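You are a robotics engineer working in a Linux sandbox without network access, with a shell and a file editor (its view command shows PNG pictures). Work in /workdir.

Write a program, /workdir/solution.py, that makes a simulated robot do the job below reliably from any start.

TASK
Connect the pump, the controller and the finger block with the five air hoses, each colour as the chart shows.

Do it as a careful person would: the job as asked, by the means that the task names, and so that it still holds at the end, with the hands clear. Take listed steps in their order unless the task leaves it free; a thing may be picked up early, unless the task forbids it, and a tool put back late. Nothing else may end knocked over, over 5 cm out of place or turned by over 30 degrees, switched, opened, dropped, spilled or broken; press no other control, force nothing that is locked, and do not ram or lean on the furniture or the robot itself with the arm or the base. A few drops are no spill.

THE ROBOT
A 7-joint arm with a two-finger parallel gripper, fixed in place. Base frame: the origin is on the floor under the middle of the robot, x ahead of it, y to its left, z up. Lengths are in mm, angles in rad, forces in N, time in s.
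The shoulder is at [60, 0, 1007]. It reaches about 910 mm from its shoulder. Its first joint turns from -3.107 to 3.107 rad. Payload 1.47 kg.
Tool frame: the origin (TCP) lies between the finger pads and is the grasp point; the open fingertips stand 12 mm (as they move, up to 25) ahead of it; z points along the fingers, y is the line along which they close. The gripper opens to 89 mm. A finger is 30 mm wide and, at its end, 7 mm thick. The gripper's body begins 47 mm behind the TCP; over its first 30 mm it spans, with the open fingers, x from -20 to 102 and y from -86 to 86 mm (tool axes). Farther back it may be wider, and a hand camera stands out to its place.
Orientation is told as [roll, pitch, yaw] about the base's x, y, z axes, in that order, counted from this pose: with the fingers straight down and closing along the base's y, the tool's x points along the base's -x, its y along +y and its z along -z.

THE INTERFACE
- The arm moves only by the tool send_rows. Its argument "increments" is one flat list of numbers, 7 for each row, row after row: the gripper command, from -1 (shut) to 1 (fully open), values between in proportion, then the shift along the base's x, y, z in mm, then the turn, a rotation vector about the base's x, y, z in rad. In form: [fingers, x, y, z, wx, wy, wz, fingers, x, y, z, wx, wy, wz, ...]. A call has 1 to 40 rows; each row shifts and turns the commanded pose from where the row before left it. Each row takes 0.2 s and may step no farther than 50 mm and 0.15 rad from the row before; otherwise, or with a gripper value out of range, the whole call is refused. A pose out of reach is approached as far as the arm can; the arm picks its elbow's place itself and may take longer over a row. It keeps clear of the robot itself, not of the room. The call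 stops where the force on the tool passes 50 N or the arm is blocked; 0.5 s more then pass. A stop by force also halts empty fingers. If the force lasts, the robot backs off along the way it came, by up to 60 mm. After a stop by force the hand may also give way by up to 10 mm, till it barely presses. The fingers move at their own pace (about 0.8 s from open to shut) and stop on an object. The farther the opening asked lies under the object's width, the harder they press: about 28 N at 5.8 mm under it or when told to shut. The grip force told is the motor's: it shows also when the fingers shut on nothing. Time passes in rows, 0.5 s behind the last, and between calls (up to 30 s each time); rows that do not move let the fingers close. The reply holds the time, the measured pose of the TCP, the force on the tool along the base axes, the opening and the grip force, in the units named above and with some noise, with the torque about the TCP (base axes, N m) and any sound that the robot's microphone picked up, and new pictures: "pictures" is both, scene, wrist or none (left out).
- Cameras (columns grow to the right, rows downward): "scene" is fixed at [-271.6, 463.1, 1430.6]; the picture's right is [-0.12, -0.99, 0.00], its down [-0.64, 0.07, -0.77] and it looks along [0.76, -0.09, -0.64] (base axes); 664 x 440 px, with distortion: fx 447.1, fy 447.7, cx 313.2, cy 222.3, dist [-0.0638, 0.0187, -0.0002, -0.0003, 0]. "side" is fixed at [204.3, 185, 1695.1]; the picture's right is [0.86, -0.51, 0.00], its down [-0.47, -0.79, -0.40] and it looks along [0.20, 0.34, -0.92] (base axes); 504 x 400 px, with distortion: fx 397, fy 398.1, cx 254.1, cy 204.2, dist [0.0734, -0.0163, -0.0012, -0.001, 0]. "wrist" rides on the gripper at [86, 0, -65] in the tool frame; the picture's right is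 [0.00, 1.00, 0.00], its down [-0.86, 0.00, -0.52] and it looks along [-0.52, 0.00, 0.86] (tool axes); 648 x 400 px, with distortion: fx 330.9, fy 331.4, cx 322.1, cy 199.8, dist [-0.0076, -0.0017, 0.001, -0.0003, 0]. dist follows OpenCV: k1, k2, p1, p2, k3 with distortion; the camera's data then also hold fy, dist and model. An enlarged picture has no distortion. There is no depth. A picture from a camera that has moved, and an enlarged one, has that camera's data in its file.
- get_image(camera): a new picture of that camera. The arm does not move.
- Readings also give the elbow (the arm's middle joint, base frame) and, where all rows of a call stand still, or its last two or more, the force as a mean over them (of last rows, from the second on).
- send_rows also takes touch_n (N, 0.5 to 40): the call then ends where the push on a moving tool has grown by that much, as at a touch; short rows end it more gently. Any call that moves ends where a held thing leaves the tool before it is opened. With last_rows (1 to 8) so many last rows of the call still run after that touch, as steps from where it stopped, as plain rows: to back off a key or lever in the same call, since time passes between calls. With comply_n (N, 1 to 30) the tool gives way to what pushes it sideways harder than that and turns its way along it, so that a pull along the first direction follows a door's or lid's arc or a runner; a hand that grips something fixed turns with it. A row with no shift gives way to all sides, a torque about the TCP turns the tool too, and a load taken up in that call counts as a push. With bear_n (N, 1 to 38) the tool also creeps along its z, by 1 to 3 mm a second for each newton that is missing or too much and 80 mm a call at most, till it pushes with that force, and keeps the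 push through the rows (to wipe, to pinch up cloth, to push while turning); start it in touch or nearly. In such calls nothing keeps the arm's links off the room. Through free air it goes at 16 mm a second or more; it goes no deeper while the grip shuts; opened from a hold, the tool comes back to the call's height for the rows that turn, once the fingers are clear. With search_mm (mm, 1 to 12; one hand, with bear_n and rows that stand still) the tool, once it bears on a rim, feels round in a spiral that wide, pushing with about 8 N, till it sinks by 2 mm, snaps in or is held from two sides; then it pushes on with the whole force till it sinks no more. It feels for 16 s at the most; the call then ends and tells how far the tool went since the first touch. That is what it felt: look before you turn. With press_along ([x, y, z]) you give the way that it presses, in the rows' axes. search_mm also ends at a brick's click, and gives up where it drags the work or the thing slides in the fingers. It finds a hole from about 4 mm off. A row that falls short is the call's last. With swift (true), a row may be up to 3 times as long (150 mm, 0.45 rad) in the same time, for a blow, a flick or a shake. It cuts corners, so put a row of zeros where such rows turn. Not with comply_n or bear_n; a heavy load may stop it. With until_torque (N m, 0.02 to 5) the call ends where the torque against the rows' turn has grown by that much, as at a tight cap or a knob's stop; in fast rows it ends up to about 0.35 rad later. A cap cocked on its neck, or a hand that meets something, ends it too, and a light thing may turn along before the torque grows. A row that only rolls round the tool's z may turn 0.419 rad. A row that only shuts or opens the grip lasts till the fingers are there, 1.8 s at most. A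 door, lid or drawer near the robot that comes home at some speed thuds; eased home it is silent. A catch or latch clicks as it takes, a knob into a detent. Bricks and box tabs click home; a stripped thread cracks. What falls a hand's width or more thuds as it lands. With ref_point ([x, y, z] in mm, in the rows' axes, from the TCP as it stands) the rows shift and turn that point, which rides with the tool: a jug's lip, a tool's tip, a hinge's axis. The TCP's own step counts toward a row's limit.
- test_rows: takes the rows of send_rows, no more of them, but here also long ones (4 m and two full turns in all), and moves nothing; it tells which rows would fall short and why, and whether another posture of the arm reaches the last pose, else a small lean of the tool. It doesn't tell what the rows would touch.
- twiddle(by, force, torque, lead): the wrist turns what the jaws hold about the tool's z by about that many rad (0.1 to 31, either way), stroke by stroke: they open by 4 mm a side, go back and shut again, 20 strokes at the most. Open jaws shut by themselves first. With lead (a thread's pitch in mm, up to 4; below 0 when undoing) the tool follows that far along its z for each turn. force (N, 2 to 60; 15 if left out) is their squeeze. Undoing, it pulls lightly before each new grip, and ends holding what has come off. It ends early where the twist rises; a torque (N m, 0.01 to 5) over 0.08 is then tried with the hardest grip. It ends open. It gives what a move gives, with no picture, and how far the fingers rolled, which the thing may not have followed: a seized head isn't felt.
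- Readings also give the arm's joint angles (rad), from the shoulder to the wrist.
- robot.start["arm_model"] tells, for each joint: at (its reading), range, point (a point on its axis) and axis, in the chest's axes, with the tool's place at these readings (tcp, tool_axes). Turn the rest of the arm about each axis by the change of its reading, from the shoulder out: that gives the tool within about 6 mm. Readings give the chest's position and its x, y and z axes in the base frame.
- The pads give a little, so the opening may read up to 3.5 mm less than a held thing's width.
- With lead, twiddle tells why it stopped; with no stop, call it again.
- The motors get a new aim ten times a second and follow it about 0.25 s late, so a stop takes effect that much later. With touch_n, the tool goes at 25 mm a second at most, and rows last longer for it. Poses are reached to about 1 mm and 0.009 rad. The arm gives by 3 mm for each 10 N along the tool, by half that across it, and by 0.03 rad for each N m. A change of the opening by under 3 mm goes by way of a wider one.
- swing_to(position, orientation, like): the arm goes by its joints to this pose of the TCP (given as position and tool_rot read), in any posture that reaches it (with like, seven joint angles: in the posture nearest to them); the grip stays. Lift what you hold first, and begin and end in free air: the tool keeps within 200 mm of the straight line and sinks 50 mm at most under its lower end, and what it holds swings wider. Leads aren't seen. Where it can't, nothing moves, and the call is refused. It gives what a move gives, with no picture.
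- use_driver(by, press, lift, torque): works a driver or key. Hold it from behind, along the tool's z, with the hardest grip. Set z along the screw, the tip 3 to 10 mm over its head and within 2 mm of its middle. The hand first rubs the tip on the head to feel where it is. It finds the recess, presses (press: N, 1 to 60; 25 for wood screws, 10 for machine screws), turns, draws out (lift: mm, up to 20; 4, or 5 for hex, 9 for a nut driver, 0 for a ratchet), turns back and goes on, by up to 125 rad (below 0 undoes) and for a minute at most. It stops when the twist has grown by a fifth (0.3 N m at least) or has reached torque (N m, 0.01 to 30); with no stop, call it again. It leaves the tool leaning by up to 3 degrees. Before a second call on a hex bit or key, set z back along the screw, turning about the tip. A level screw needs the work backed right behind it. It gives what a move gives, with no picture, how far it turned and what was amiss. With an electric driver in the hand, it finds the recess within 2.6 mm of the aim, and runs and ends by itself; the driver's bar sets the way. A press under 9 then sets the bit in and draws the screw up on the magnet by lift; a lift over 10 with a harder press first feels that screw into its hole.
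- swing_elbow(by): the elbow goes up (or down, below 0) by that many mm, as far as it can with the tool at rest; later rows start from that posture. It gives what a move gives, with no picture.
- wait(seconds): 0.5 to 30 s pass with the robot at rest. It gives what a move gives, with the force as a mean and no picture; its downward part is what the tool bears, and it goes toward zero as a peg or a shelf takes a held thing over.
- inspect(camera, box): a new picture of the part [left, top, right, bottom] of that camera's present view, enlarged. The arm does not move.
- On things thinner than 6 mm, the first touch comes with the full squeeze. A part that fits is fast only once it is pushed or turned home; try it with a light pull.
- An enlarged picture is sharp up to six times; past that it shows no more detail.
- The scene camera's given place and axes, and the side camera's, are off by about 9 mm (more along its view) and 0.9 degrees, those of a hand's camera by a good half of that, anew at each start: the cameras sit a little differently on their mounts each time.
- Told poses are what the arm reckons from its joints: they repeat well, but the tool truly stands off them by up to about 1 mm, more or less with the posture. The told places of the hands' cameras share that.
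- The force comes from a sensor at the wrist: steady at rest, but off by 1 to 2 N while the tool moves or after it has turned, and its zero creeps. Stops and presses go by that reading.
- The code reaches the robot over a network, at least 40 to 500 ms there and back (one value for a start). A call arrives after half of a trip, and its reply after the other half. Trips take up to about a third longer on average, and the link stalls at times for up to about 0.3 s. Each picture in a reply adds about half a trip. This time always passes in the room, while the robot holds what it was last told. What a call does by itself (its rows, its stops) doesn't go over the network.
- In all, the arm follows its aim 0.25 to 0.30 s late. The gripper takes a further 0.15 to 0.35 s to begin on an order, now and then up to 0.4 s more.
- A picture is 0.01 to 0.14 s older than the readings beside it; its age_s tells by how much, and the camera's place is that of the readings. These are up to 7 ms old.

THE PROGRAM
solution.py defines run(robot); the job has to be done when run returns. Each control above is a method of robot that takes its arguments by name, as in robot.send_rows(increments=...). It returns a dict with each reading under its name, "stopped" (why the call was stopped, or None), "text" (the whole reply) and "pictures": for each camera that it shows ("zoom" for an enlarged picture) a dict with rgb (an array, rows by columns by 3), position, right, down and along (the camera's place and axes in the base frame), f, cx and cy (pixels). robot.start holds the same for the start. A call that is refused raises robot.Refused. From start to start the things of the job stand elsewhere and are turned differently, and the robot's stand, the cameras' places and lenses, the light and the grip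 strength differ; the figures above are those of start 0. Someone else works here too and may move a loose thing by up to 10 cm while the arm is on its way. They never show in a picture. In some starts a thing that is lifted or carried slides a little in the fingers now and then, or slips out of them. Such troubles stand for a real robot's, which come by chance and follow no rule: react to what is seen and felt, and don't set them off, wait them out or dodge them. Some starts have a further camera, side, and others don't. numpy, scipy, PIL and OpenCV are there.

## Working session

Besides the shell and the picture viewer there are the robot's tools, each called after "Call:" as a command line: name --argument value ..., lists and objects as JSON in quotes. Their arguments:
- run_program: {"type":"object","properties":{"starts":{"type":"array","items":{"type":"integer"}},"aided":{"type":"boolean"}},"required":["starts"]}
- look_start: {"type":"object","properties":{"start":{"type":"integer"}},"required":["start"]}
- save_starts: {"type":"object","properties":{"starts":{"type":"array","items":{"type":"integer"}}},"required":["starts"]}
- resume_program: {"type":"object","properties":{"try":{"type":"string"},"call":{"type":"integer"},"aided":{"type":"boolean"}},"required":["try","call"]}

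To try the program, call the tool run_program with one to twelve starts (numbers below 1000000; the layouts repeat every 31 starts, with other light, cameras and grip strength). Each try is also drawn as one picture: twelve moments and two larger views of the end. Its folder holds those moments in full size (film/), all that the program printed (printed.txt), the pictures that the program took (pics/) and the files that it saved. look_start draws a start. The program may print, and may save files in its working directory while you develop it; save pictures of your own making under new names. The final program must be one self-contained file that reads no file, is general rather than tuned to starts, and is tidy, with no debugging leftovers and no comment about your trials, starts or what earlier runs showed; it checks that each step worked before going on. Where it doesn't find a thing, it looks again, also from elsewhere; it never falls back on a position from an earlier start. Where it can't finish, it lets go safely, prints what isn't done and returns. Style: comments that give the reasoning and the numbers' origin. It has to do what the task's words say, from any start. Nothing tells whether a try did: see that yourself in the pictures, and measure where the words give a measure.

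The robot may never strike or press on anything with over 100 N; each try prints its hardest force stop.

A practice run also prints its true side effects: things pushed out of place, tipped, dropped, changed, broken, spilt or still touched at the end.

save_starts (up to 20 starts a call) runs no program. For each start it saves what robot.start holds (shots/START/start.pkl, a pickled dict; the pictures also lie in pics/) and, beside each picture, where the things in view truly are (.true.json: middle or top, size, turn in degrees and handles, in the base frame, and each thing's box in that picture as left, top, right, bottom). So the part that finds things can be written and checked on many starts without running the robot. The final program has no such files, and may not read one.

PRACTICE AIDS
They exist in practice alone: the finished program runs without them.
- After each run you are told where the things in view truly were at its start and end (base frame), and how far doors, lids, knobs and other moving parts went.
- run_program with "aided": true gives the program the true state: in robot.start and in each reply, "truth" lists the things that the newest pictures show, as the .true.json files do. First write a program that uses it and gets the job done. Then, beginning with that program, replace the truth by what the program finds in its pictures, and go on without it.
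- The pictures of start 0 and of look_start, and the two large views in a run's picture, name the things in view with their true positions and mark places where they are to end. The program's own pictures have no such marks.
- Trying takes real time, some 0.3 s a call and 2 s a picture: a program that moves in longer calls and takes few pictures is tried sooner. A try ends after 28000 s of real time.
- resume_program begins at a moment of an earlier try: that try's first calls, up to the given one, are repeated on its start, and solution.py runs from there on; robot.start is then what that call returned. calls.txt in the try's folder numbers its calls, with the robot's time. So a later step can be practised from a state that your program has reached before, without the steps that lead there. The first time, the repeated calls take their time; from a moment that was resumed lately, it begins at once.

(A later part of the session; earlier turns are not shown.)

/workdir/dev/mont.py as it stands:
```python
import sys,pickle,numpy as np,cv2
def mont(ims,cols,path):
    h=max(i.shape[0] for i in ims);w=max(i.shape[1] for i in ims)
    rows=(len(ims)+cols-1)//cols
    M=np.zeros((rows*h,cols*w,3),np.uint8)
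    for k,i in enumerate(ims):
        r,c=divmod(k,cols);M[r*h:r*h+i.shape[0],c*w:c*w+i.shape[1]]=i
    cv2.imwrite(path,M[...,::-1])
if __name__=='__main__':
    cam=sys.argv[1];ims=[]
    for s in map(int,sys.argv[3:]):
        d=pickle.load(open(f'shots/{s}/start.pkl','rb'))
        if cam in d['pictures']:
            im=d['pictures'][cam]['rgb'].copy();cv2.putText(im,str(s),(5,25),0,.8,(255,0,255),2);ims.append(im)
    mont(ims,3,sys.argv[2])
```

View /workdir/dev/v/a.png

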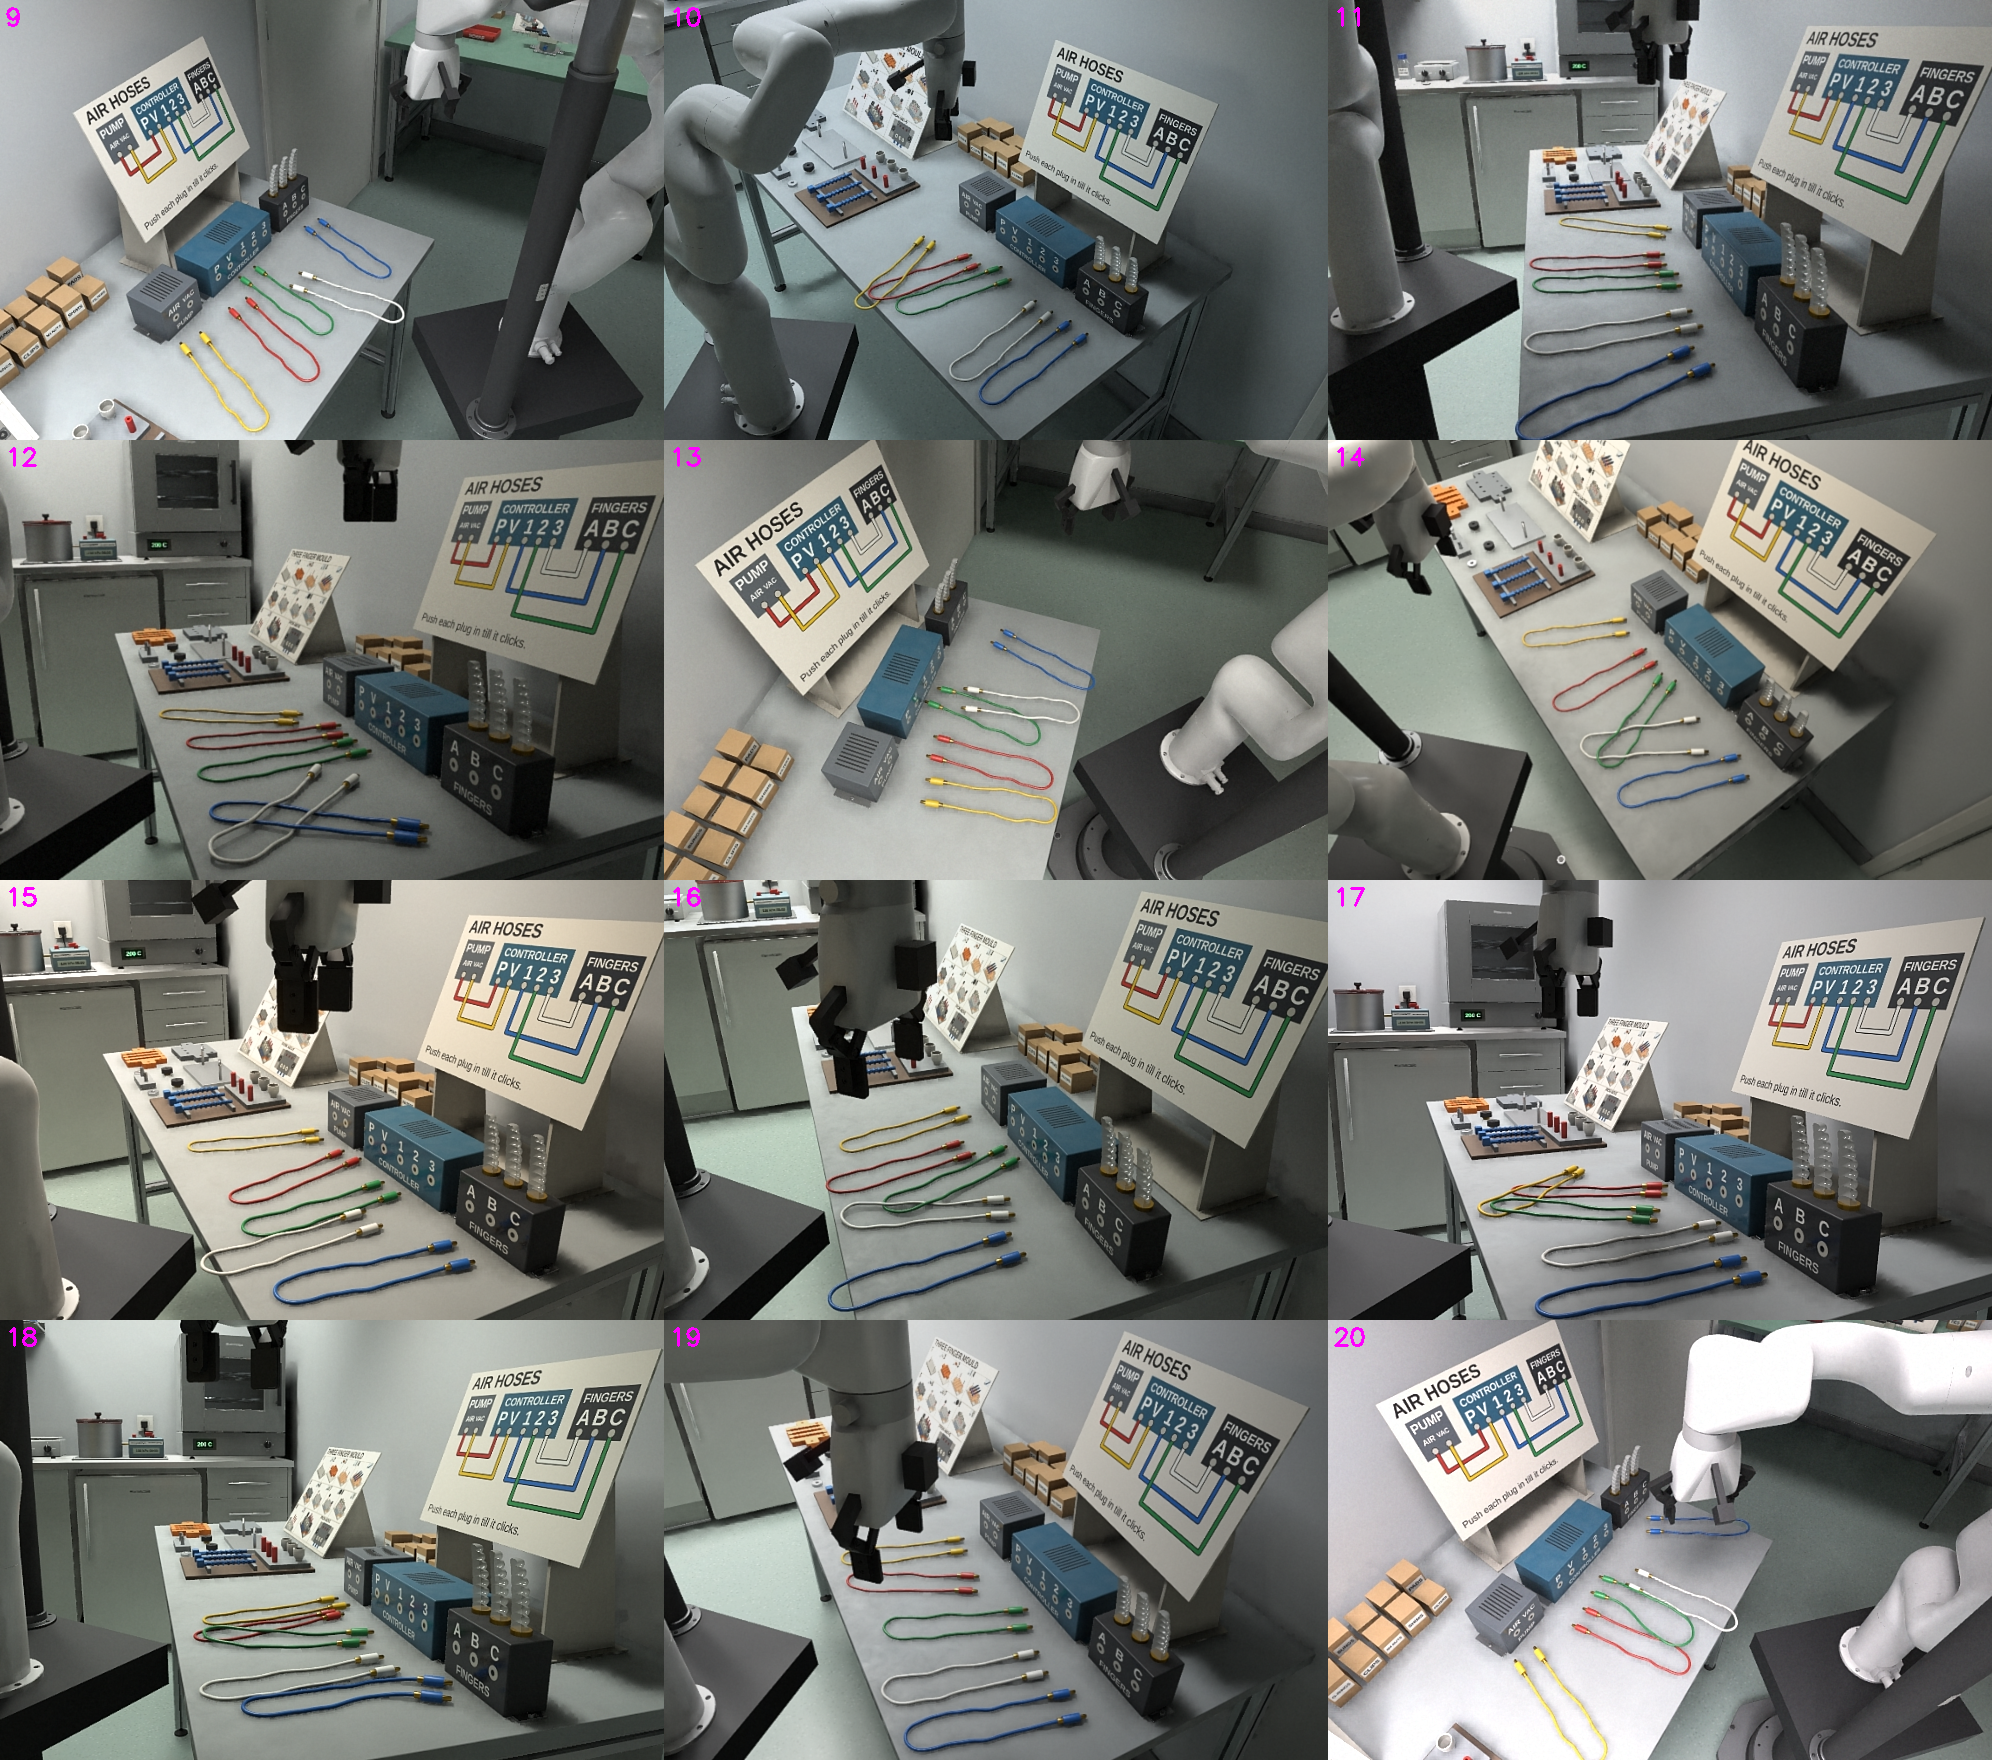

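View /workdir/dev/v/b.png

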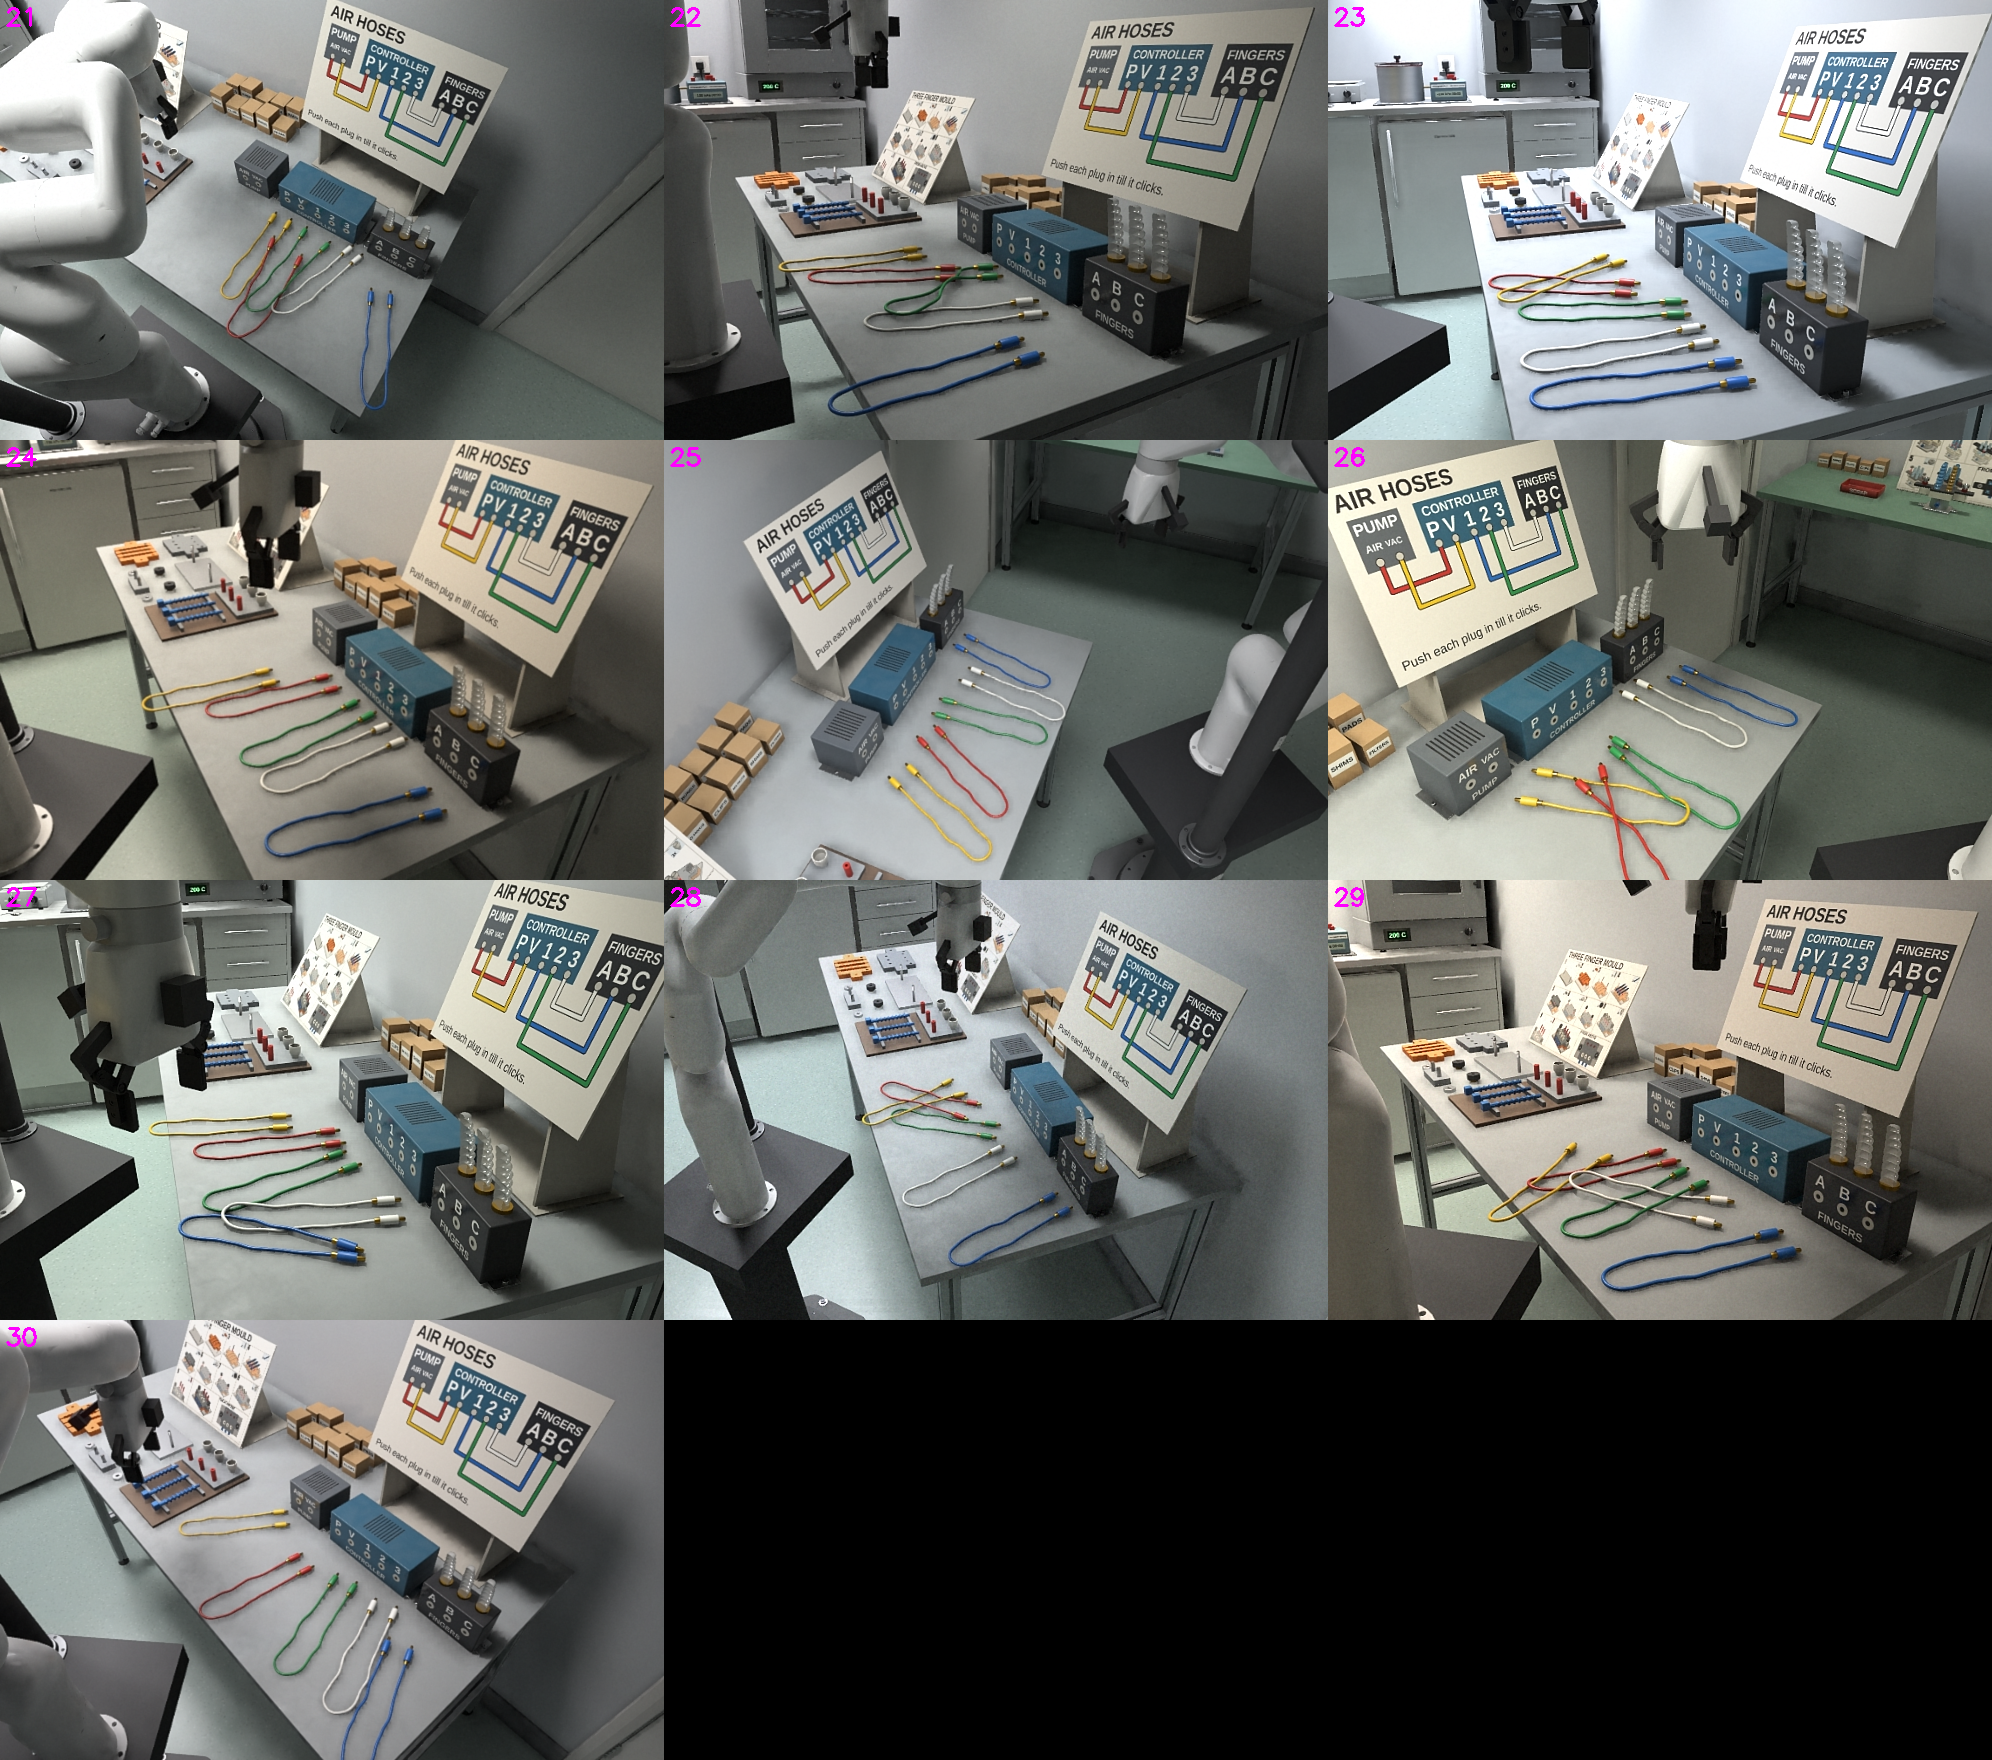

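```bash
cd /workdir; cat > solution.py <<'E'
import numpy as np, os, sys, pickle, time
from scipy.spatial.transform import Rotation as Rot
R0=np.diag([-1.,1,-1])
def Rof(rpy): return Rot.from_euler('xyz',rpy).as_matrix()@R0
def run(robot):
    print(os.getcwd(), os.listdir('.'), os.path.exists('/workdir/dev'))
    last=[robot.start]
    print(robot.start.get('truth'))
    def go(p,rpy,g=1,pics='none'):
        r=last[0]
        d=np.array(p)-r['position']; w=Rot.from_matrix(Rof(rpy)@Rof(r['tool_rot']).T).as_rotvec()
        n=int(max(np.linalg.norm(d)/40,np.linalg.norm(w)/.12,0))+1
        rows=[g,*(d/n),*(w/n)]*n
        t=time.time()
        last[0]=robot.send_rows(increments=[float(x) for x in rows],pictures=pics)
        print(p,rpy,time.time()-t,last[0]['text'])
        return last[0]
    yaw=np.radians(44); f=np.array([np.cos(yaw),np.sin(yaw),0]); l=np.array([-f[1],f[0],0])
    c=np.array([440,473,740.])
    Z=np.array([0,0,1.])
    r=go(c-f*80+Z*250,[0,0,yaw],pics='both')
    print(r.keys(), r['pictures'].keys())
    r=robot.inspect(camera='wrist',box=[162,100,486,300]); print(r['text'], {k:(v if k!='rgb' else v.shape) for k,v in r['pictures']['zoom'].items()})
    go(c-f*10+Z*120,[0,0,yaw],pics='wrist')
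    r=robot.inspect(camera='wrist',box=[222,130,422,330]); print(r['text'], {k:(v if k!='rgb' else v.shape) for k,v in r['pictures']['zoom'].items()})
    go(c-f*10+Z*70,[0,0,yaw],pics='wrist')
    go(c-f*10+Z*70,[0,0,yaw],g=-1,pics='wrist')
    go(c-f*10+Z*70,[0,0,yaw],g=-.4,pics='both')
    go(c-f*30+Z*110,[0,-.35,yaw],pics='wrist')
    r=robot.inspect(camera='wrist',box=[162,100,486,300])
    go(c-f*30+Z*110+l*190,[0,-.35,yaw],pics='wrist')
    go(c-f*30+Z*110-l*190,[0,-.35,yaw],pics='wrist')
    go(c-f*30+Z*250,[0,-.8,yaw],pics='wrist')
E
```

```text
(no output)
```

Call:
run_program --starts '[0]' --aided true

```text
start 0: the program ran to its end; ended at 21 s after 12 calls; force stops 0; side effects: none; picture: runs/003_start0/film.png
truly, at the start (base frame, mm): red air hose middle [232.0, 496.0, 743.0]; red hose plug middle [334.0, 585.0, 746.0], turned -56.0 degrees; red hose plug middle [360.0, 549.0, 746.0], turned -59.0 degrees; yellow air hose middle [121.0, 537.0, 745.0]; yellow hose plug middle [218.0, 628.0, 747.0], turned 136.0 degrees; yellow hose plug middle [247.0, 584.0, 746.0], turned 108.0 degrees; blue air hose middle [485.0, 294.0, 743.0]; blue hose plug middle [569.0, 403.0, 746.0], turned -47.0 degrees; blue hose plug middle [600.0, 369.0, 746.0], turned -47.0 degrees; green air hose middle [349.0, 372.0, 743.0]; green hose plug middle [421.0, 489.0, 746.0], turned -41.0 degrees; green hose plug middle [456.0, 458.0, 746.0], turned -41.0 degrees; white air hose middle [408.0, 337.0, 743.0]; white hose plug middle [490.0, 448.0, 746.0], turned -46.0 degrees; white hose plug middle [522.0, 415.0, 746.0], turned -46.0 degrees
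truly, at the end (base frame, mm): red air hose middle [232.0, 496.0, 743.0]; red hose plug middle [334.0, 585.0, 746.0], turned -56.0 degrees; red hose plug middle [360.0, 549.0, 746.0], turned -59.0 degrees; yellow air hose middle [121.0, 537.0, 745.0]; yellow hose plug middle [218.0, 628.0, 747.0], turned 136.0 degrees; yellow hose plug middle [247.0, 584.0, 746.0], turned 108.0 degrees; blue air hose middle [485.0, 294.0, 743.0]; blue hose plug middle [569.0, 403.0, 746.0], turned -47.0 degrees; blue hose plug middle [600.0, 369.0, 746.0], turned -47.0 degrees; green air hose middle [349.0, 372.0, 743.0]; green hose plug middle [421.0, 489.0, 746.0], turned -41.0 degrees; green hose plug middle [456.0, 458.0, 746.0], turned -41.0 degrees; white air hose middle [408.0, 337.0, 743.0]; white hose plug middle [490.0, 448.0, 746.0], turned -46.0 degrees; white hose plug middle [522.0, 415.0, 746.0], turned -46.0 degrees; hose chart middle [665.0, 636.0, 956.0], turned -48.0 degrees
ition: [432.7, 466.0, 810.4]
tool_rot: [-0.003, 0.005, 0.766]
force: [-0.5, -0.7, 0.2]
wrist_torque: [0.11, -0.07, 0.0]
width: 26.8
finger_force: 0.1
joint angles: [0.956, 0.607, -0.072, 1.662, 0.051, 0.881, -3.042]
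elbow: [184.1, 170.1, 1218.1]
joints allow a turn about the tool's z of: [6.283, -0.524]
chest position: [-0.0, -0.3, 1007.2]
chest axes: [[1.0, 0.0, 0.0], [0.0, 1.0, 0.0], [0.0, 0.0, 1.0]]
[418.41980599 452.16024889 850.        ] [0, -0.35, np.float64(0.767944870877505)] 2.338822603225708 time: 12.5
position: [418.6, 452.3, 849.5]
tool_rot: [-0.002, -0.349, 0.768]
force: [-0.1, -0.8, 0.3]
wrist_torque: [0.11, 0.0, 0.02]
width: 88.8
finger_force: 0.1
joint angles: [0.958, 0.323, -0.052, 2.121, -0.098, 0.354, -2.911]
elbow: [144.1, 114.9, 1268.0]
joints allow a turn about the tool's z of: [6.283, -0.873]
chest position: [-0.0, -0.3, 1007.2]
chest axes: [[1.0, 0.0, 0.0], [0.0, 1.0, 0.0], [0.0, 0.0, 1.0]]
[286.4347156  588.83481095 850.        ] [0, -0.35, np.float64(0.767944870877505)] 2.096435785293579 time: 15.0
position: [287.2, 588.7, 850.5]
tool_rot: [-0.002, -0.351, 0.768]
force: [0.5, -0.5, 0.4]
wrist_torque: [0.06, 0.06, 0.03]
width: 88.8
finger_force: 0.2
joint angles: [1.316, 0.483, -0.094, 1.85, -0.239, 0.506, -2.477]
elbow: [111.1, 175.0, 1242.1]
joints allow a turn about the tool's z of: [6.283, -0.873]
chest position: [-0.0, -0.3, 1007.2]
chest axes: [[1.0, 0.0, -0.0001], [0.0, 1.0, 0.0], [0.0001, 0.0, 1.0]]
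[550.40489638 315.48568682 850.        ] [0, -0.35, np.float64(0.767944870877505)] 3.1613657474517822 time: 18.7
position: [548.8, 316.5, 849.0]
tool_rot: [0.004, -0.353, 0.77]
force: [-0.3, -0.9, 0.2]
wrist_torque: [0.13, -0.03, 0.02]
width: 88.8
finger_force: 0.0
joint angles: [-0.124, 0.44, 0.691, 2.08, -0.443, 0.405, -3.058]
elbow: [223.8, 13.1, 1255.0]
joints allow a turn about the tool's z of: [6.283, -0.349]
chest position: [-0.0, -0.3, 1007.2]
chest axes: [[1.0, 0.0, 0.0], [0.0, 1.0, 0.0], [0.0, 0.0, 1.0]]
[418.41980599 452.16024889 990.        ] [0, -0.8, np.float64(0.767944870877505)] 3.215261220932007 time: 21.1
position: [418.4, 451.9, 990.0]
tool_rot: [0.0, -0.799, 0.764]
force: [0.0, -0.8, 0.4]
wrist_torque: [0.06, 0.04, 0.06]
width: 88.8
finger_force: 0.0
joint angles: [-0.059, 0.016, 0.878, 2.292, -0.876, 0.063, -2.238]
elbow: [101.2, 38.2, 1299.2]
joints allow a turn about the tool's z of: [5.236, -1.047]
chest position: [-0.0, -0.3, 1007.2]
chest axes: [[1.0, 0.0001, 0.0], [-0.0001, 1.0, 0.0], [0.0, 0.0, 1.0]]
```

```bash
cd /workdir; ls -R runs/003_start0 | head -80; cat runs/003_start0/calls.txt; cut -c1-700 runs/003_start0/printed.txt | head -50
```

```text
runs/003_start0:
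calls.txt
film
film.png
pics
printed.txt
solution.py

runs/003_start0/film:
00_0s.png
01_0s.png
02_2s.png
03_2s.png
04_9s.png
05_9s.png
06_10s.png
07_10s.png
08_19s.png
09_19s.png
10_21s.png
11_21s.png

runs/003_start0/pics:
000_scene.json
000_scene.png
000_side.json
000_side.png
000_wrist.json
000_wrist.png
001_scene.json
001_scene.png
001_wrist.json
001_wrist.png
002_zoom.json
002_zoom.png
003_wrist.json
003_wrist.png
004_zoom.json
004_zoom.png
005_wrist.json
005_wrist.png
006_wrist.json
006_wrist.png
008_scene.json
008_scene.png
008_wrist.json
008_wrist.png
009_wrist.json
009_wrist.png
010_zoom.json
010_zoom.png
011_wrist.json
011_wrist.png
012_wrist.json
012_wrist.png
014_wrist.json
014_wrist.png
1 2.5 s send_rows
2 3.1 s inspect
3 5.0 s send_rows
4 5.5 s inspect
5 6.8 s send_rows
6 8.6 s send_rows
7 10.3 s send_rows
8 12.5 s send_rows
9 13.0 s inspect
10 15.0 s send_rows
11 18.7 s send_rows
12 21.1 s send_rows
/workdir/runs/003_start0 ['.link', 'solution.py', 'printed.txt', 'pics'] True
[{'name': 'red air hose', 'centre': [232.0, 496.0, 743.0], 'corners': [[154.0, 433.0, 743.0], [342.0, 539.0, 746.0], [317.0, 573.0, 746.0], [138.0, 462.0, 743.0]], 'top_z': 746.0}, {'name': 'red hose plug', 'centre': [334.0, 585.0, 746.0], 'size': [13.0, 13.0, 45.0], 'yaw': -56.0, 'tilt': 90, 'foot_top_z': [740.0, 753.0]}, {'name': 'red hose plug', 'centre': [360.0, 549.0, 746.0], 'size': [13.0, 13.0, 45.0], 'yaw': -59.0, 'tilt': 90, 'foot_top_z': [740.0, 753.0]}, {'name': 'yellow air hose', 'centre': [121.0, 537.0, 745.0], 'corners': [[45.0, 470.0, 742.0], [228.0, 578.0, 746.0], [204.0, 613.0, 746.0], [29.0, 501.0, 742.0]], 'top_z': 749.0}, {'name': 'yellow hose plug', 'centre': [218.0, 628
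[382.45281597 417.42733036 990.        ] [0, 0, np.float64(0.767944870877505)] 3.3744518756866455 time: 2.5
position: [382.7, 417.7, 990.0]
tool_rot: [0.002, 0.002, 0.768]
force: [-0.4, -0.7, 0.1]
wrist_torque: [0.1, -0.06, 0.0]
width: 88.8
finger_force: 0.1
joint angles: [1.312, 0.199, -0.44, 1.751, 0.093, 1.215, -3.063]
elbow: [107.9, 95.0, 1284.8]
joints allow a turn about the tool's z of: [6.283, 0.0]
chest position: [-0.0, -0.2, 1007.2]
chest axes: [[1.0, 0.0001, 0.0], [-0.0001, 1.0, 0.0], [0.0, 0.0, 1.0]]
dict_keys(['stopped', 'text', 'time', 'position', 'tool_rot', 'force', 'wrist_torque', 'width', 'finger_force', 'joint angles', 'elbow', "joints allow a turn about the tool's z of", 'chest position', 'chest axes', 'truth', 'pictures']) dict_keys(['scene', 'wrist'])
1.99 times; it has an f, cx and cy of its own {'position': array([ 321.2,  356.8, 1055. ]), 'right': array([-0.6927,  0.7213,  0.0023]), 'down': array([0.6176, 0.5914, 0.5185]), 'along': array([ 0.3727,  0.3606, -0.8551]), 'f': 657.1, 'cx': 320.0, 'cy': 198.7, 'age_s': 0.023, 'rgb': (398, 648, 3)}
[432.806602  466.0534163 860.       ] [0, 0, np.float64(0.767944870877505)] 2.4473094940185547 time: 5.0
position: [433.2, 464.7, 860.1]
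tool_rot: [0.002, 0.002, 0.764]
force: [-0.3, -0.9, 0.2]
wrist_torque: [0.12, -0.09, 0.0]
width: 88.8
finger_force: 0.0
joint angles: [0.998, 0.532, -0.127, 1.632, 0.08, 0.984, -3.063]
elbow: [169.9, 159.0, 1233.1]
joints allow a turn about the tool's z of: [6.283, 0.0]
chest position: [0.1, -0.3, 1007.2]
chest axes: [[1.0, 0.0, 0.0], [0.0, 1.0, 0.0], [0.0, 0.0, 1.0]]
1.99 times; it has an f, cx and cy of its own {'position': array([371.1, 405.7, 924.8]), 'right': array([-0.6931,  0.7209, -0.0038]), 'down': array([0.6151, 0.5942, 0.5182]), 'along': array([ 0.3758,  0.3568, -0.8553]), 'f': 658.4, 'cx': 324.1, 'cy': 138.9, 'age_s': 0.028, 'rgb': (398, 648, 3)}
[432.806602  466.0534163 810.       ] [0, 0, np.float64(0.767944870877505)] 1.8614959716796875 time: 6.8
position: [432.3, 467.1, 810.7]
tool_rot: [-0.005, -0.007, 0.775]
force: [-0.3, -0.4, 0.8]
wrist_torque: [0.06, -0.04, 0.01]
width: 88.8
finger_force: 0.1
joint angles: [0.99, 0.602, -0.108, 1.676, 0.073, 0.862, -3.061]
elbow: [179.0, 172.1, 1219.0]
joints allow a turn about the tool's z of: [6.283, -0.524]
chest position: [-0.0, -0.4, 1007.2]
chest axes: [[1.0, 0.0, 0.0001], [0.0, 1.0, 0.0001], [-0.0001, -0.0001, 1.0]]
[432.806602  466.0534163 810.       ] [0, 0, np.float64(0.767944870877505)] 2.8182482719421387 time: 8.6
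position: [432.8, 466.4, 809.0]
tool_rot: [0.004, -0.002, 0.766]
force: [-0.4, -0.6, 0.2]
wrist_torque: [0.09, -0.07, 0.0]
width: 0.0
finger_force: 22.4
joint angles: [0.983, 0.606, -0.103, 1.672, 0.08, 0.867, -3.063]
elbow: [180.9, 171.0, 1218.1]
```

```bash
cd /workdir; cat > dev/m.py <<'E'
import sys,cv2,numpy as np
sys.path.insert(0,'/workdir/dev')
from mont import mont
out=sys.argv[1];cols=int(sys.argv[2]);ims=[]
for f in sys.argv[3:]:
    im=cv2.imread(f)[...,::-1].copy();cv2.putText(im,f.split('/')[-1][:-4],(5,20),0,.6,(255,0,255),2);ims.append(im)
mont(ims,cols,out)
E
cd runs/003_start0/pics; python3 /workdir/dev/m.py /workdir/dev/v/a.png 3 001_wrist.png 002_zoom.png 003_wrist.png 004_zoom.png 005_wrist.png 006_wrist.png 008_wrist.png 008_scene.png 009_wrist.png 010_zoom.png 011_wrist.png 012_wrist.png 014_wrist.png; cat 002_zoom.json
```

```text
{"position": [321.2, 356.8, 1055.0], "right": [-0.6927, 0.7213, 0.0023], "down": [0.6176, 0.5914, 0.5185], "along": [0.3727, 0.3606, -0.8551], "f": 657.1, "cx": 320.0, "cy": 198.7, "age_s": 0.023}
```

View /workdir/dev/v/a.png

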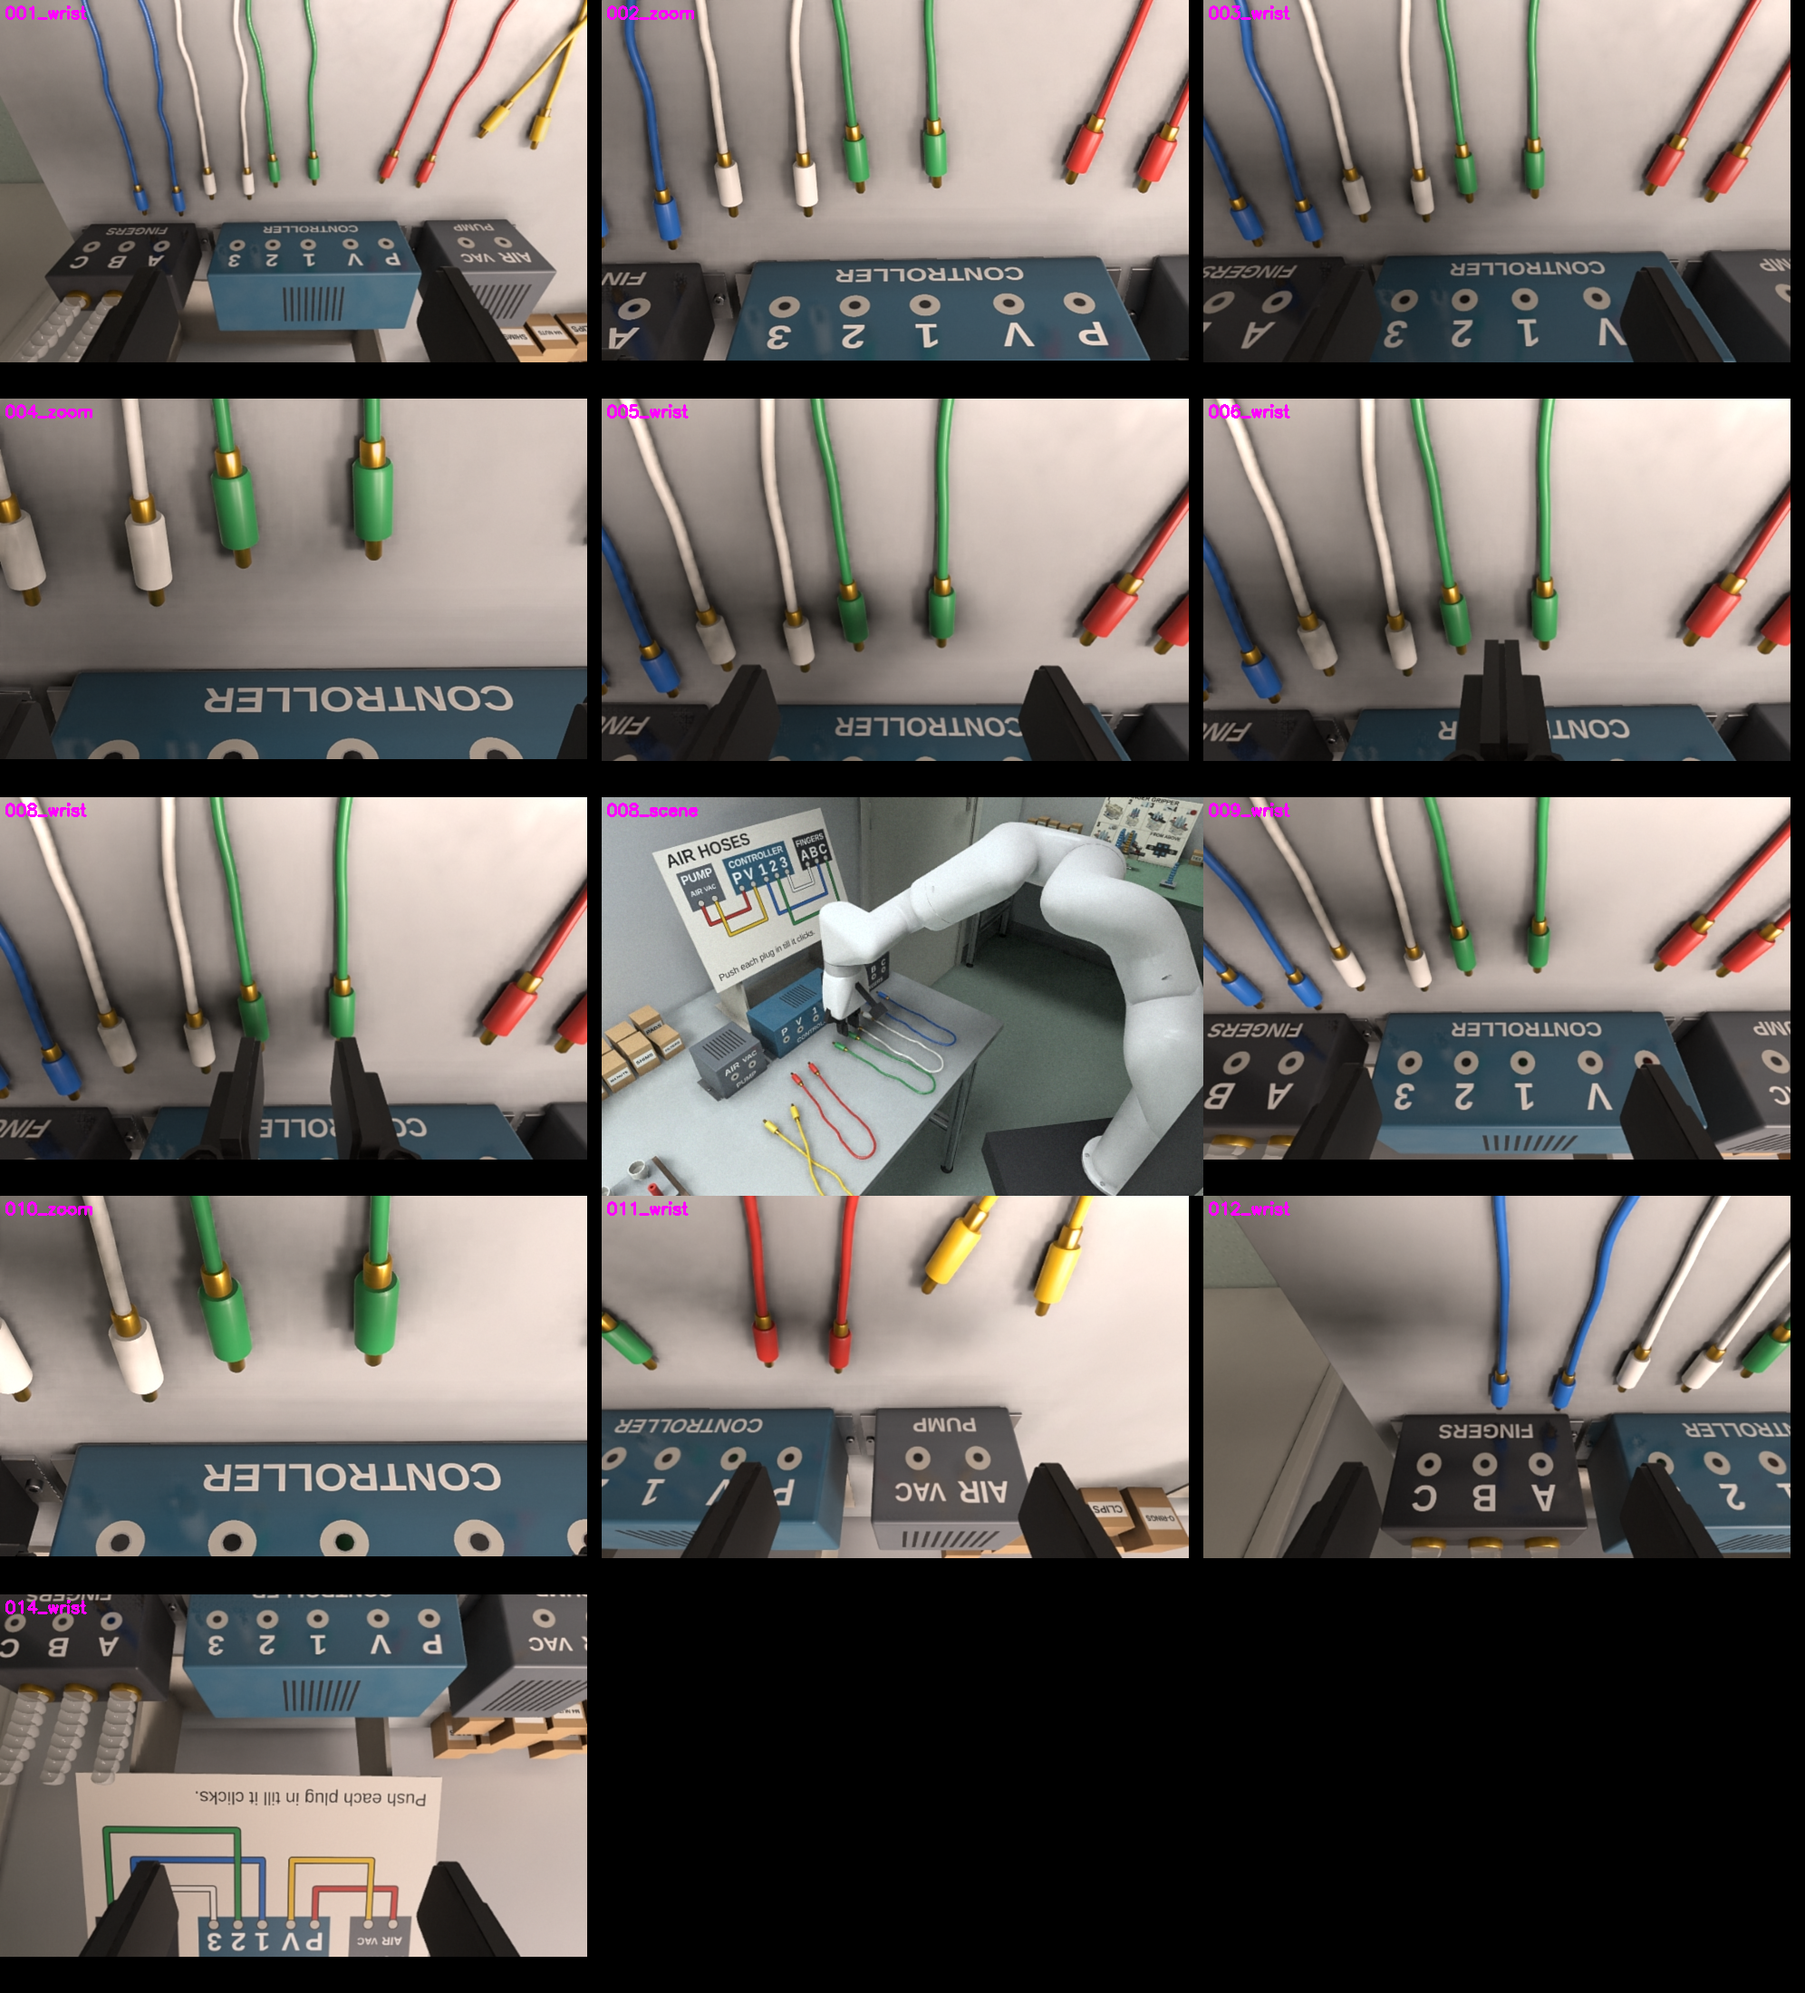

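```bash
cd /workdir; cat > dev/lib.py <<'E'
import numpy as np, cv2, json, glob, os, pickle
from scipy.spatial.transform import Rotation as Rot
R0=np.diag([-1.,1,-1])
def Rof(rpy): return Rot.from_euler('xyz',rpy).as_matrix()@R0
def load(path):
    d=json.load(open(path+'.json')); d['rgb']=cv2.imread(path+'.png')[...,::-1].copy()
    for k in ('position','right','down','along'): d[k]=np.array(d[k],float)
    return d
def K(p): return np.array([[p['f'],0,p['cx']],[0,p.get('fy',p['f']),p['cy']],[0,0,1]])
def norm_px(p,uv):
    return cv2.undistortPoints(np.array(uv,float).reshape(-1,1,2),K(p),np.array(p.get('dist',[0]*5),float)).reshape(-1,2)
def axes(p):
    M=np.c_[p['right'],p['down'],p['along']]; u,_,v=np.linalg.svd(M); return u@v
def rays(p,uv):
    n=norm_px(p,uv); d=np.c_[n,np.ones(len(n))]@axes(p).T; return d/np.linalg.norm(d,axis=1)[:,None]
def rings(rgb):
    g=cv2.GaussianBlur(rgb.min(2).astype(np.float32),(0,0),.6)
    out=[]
    for t in (25,35,50,65,80,100,125,150,180):
        cs,h=cv2.findContours((g>t).astype(np.uint8),cv2.RETR_CCOMP,cv2.CHAIN_APPROX_NONE)
        if h is None: continue
        for i,c in enumerate(cs):
            j=h[0][i][2]
            if h[0][i][3]>=0 or j<0 or h[0][j][0]>=0 or len(c)<14 or len(cs[j])<6: continue
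            e=cv2.fitEllipse(c); ei=cv2.fitEllipse(cs[j])
            a=cv2.contourArea(c); ai=cv2.contourArea(cs[j])
            if abs(a/(np.pi*e[1][0]*e[1][1]/4)-1)>.04 or not .1<ai/a<.36: continue
            if np.hypot(*np.subtract(e[0],ei[0]))>.08*min(e[1]): continue
            out.append((*e[0],*e[1],ai/a,t))
    res=[]
    out=np.array(out).reshape(-1,6)
    while len(out):
        m=np.hypot(*(out[:,:2]-out[0,:2]).T)<3
        res.append(np.r_[np.median(out[m],0),m.sum()]); out=out[~m]
    return np.array(res).reshape(-1,7)
E
cat > dev/t1.py <<'E'
from lib import *
np.set_printoptions(precision=2,suppress=True,linewidth=150)
for n in ['001_wrist','002_zoom','003_wrist','009_wrist','011_wrist','012_wrist','014_wrist']:
    p=load('/workdir/runs/003_start0/pics/'+n); r=rings(p['rgb']); r=r[np.argsort(-r[:,0])]
    print(n);print(r)
E
cd dev; python3 t1.py
```

```text
001_wrist
[[554.73 267.09   9.87  20.93   0.19 100.     1.  ]
 [514.03 267.51  10.03  19.33   0.24 100.     1.  ]
 [425.62 268.51  11.91  18.31   0.15  80.     3.  ]
 [386.4  268.99  12.07  17.81   0.16  80.     3.  ]
 [339.83 269.46  11.99  17.38   0.18  80.     3.  ]
 [300.67 269.94  11.57  16.94   0.19  80.     3.  ]
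 [261.4  270.4   11.12  17.09   0.22  80.     3.  ]
 [177.96 271.31  10.    17.52   0.24  65.     3.  ]
 [139.29 271.63   9.71  19.1    0.2   57.5    2.  ]
 [100.62 271.99   9.4   19.75   0.19  57.5    2.  ]]
002_zoom
[[526.8  334.09  22.32  35.51   0.17 100.     3.  ]
 [448.88 335.14  23.45  35.     0.16  90.     4.  ]
 [432.37 301.88  14.3   21.9    0.36 100.     1.  ]
 [356.32 336.28  23.72  33.97   0.17  90.     4.  ]
 [347.09 302.77  15.23  22.43   0.29  80.     1.  ]
 [279.04 337.37  23.54  33.38   0.18  90.     4.  ]
 [201.33 338.41  22.68  34.06   0.19  90.     4.  ]
 [ 35.59 340.68  20.62  36.61   0.18  72.5    4.  ]]
003_wrist
[[433.74 328.73  22.8   31.43   0.17  80.     3.  ]
 [415.54 295.21  13.48  19.02   0.32  80.     1.  ]
 [354.57 329.82  24.45  29.3    0.17  72.5    4.  ]
 [345.39 296.21  13.93  17.55   0.35  80.     1.  ]
 [288.21 330.71  24.1   28.94   0.18  65.     3.  ]
 [221.41 331.55  22.23  31.16   0.2   57.5    2.  ]
 [ 80.8  332.97  18.32  36.37   0.18  50.     3.  ]
 [ 16.41 333.35  16.66  38.55   0.19  57.5    4.  ]]
009_wrist
[[631.27 291.4   19.51  34.65   0.22 112.5    2.  ]
 [426.59 292.33  24.24  29.49   0.17  90.     4.  ]
 [352.13 292.56  25.37  27.29   0.19  90.     4.  ]
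 [344.54 255.94  16.24  17.63   0.31  80.     1.  ]
 [289.66 292.6   25.27  27.31   0.18  80.     3.  ]
 [227.46 292.61  23.54  27.84   0.21  90.     2.  ]
 [ 96.39 292.84  20.4   31.49   0.18  72.5    4.  ]
 [ 36.35 292.7   18.74  32.63   0.2   72.5    4.  ]]
011_wrist
[[414.89 288.93  23.6   28.7    0.22 112.5    2.  ]
 [348.6  289.18  24.49  26.59   0.24 112.5    2.  ]
 [206.99 289.44  23.22  29.09   0.19  90.     4.  ]
 [144.57 289.6   21.33  31.7    0.18  80.     3.  ]
 [ 72.11 289.62  20.42  32.37   0.19  90.     2.  ]
 [ 12.65 289.3   19.42  32.74   0.19  80.     3.  ]]
012_wrist
[[627.62 294.31  20.08  34.95   0.18  90.     4.  ]
 [566.69 294.86  20.95  32.48   0.18  90.     4.  ]
 [372.14 295.77  24.8   27.46   0.17  72.5    4.  ]
 [310.35 295.98  25.1   26.15   0.19  72.5    4.  ]
 [248.79 296.14  23.78  27.68   0.18  65.     5.  ]]
014_wrist
[[599.97  25.83  19.69  25.73   0.2  112.5    2.  ]
 [473.04  25.92  20.28  24.7    0.19 100.     3.  ]
 [416.75  26.13  20.94  24.95   0.16  90.     4.  ]
 [350.19  26.46  20.65  24.64   0.17  90.     4.  ]
 [294.68  27.02  20.46  24.01   0.19  90.     4.  ]
 [239.24  27.57  20.61  24.64   0.16  80.     3.  ]
 [122.6   29.24  19.09  24.09   0.17  72.5    4.  ]
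 [ 69.11  30.05  18.74  24.13   0.18  72.5    4.  ]
 [ 16.5   31.04  17.82  23.82   0.2   72.5    4.  ]]
```

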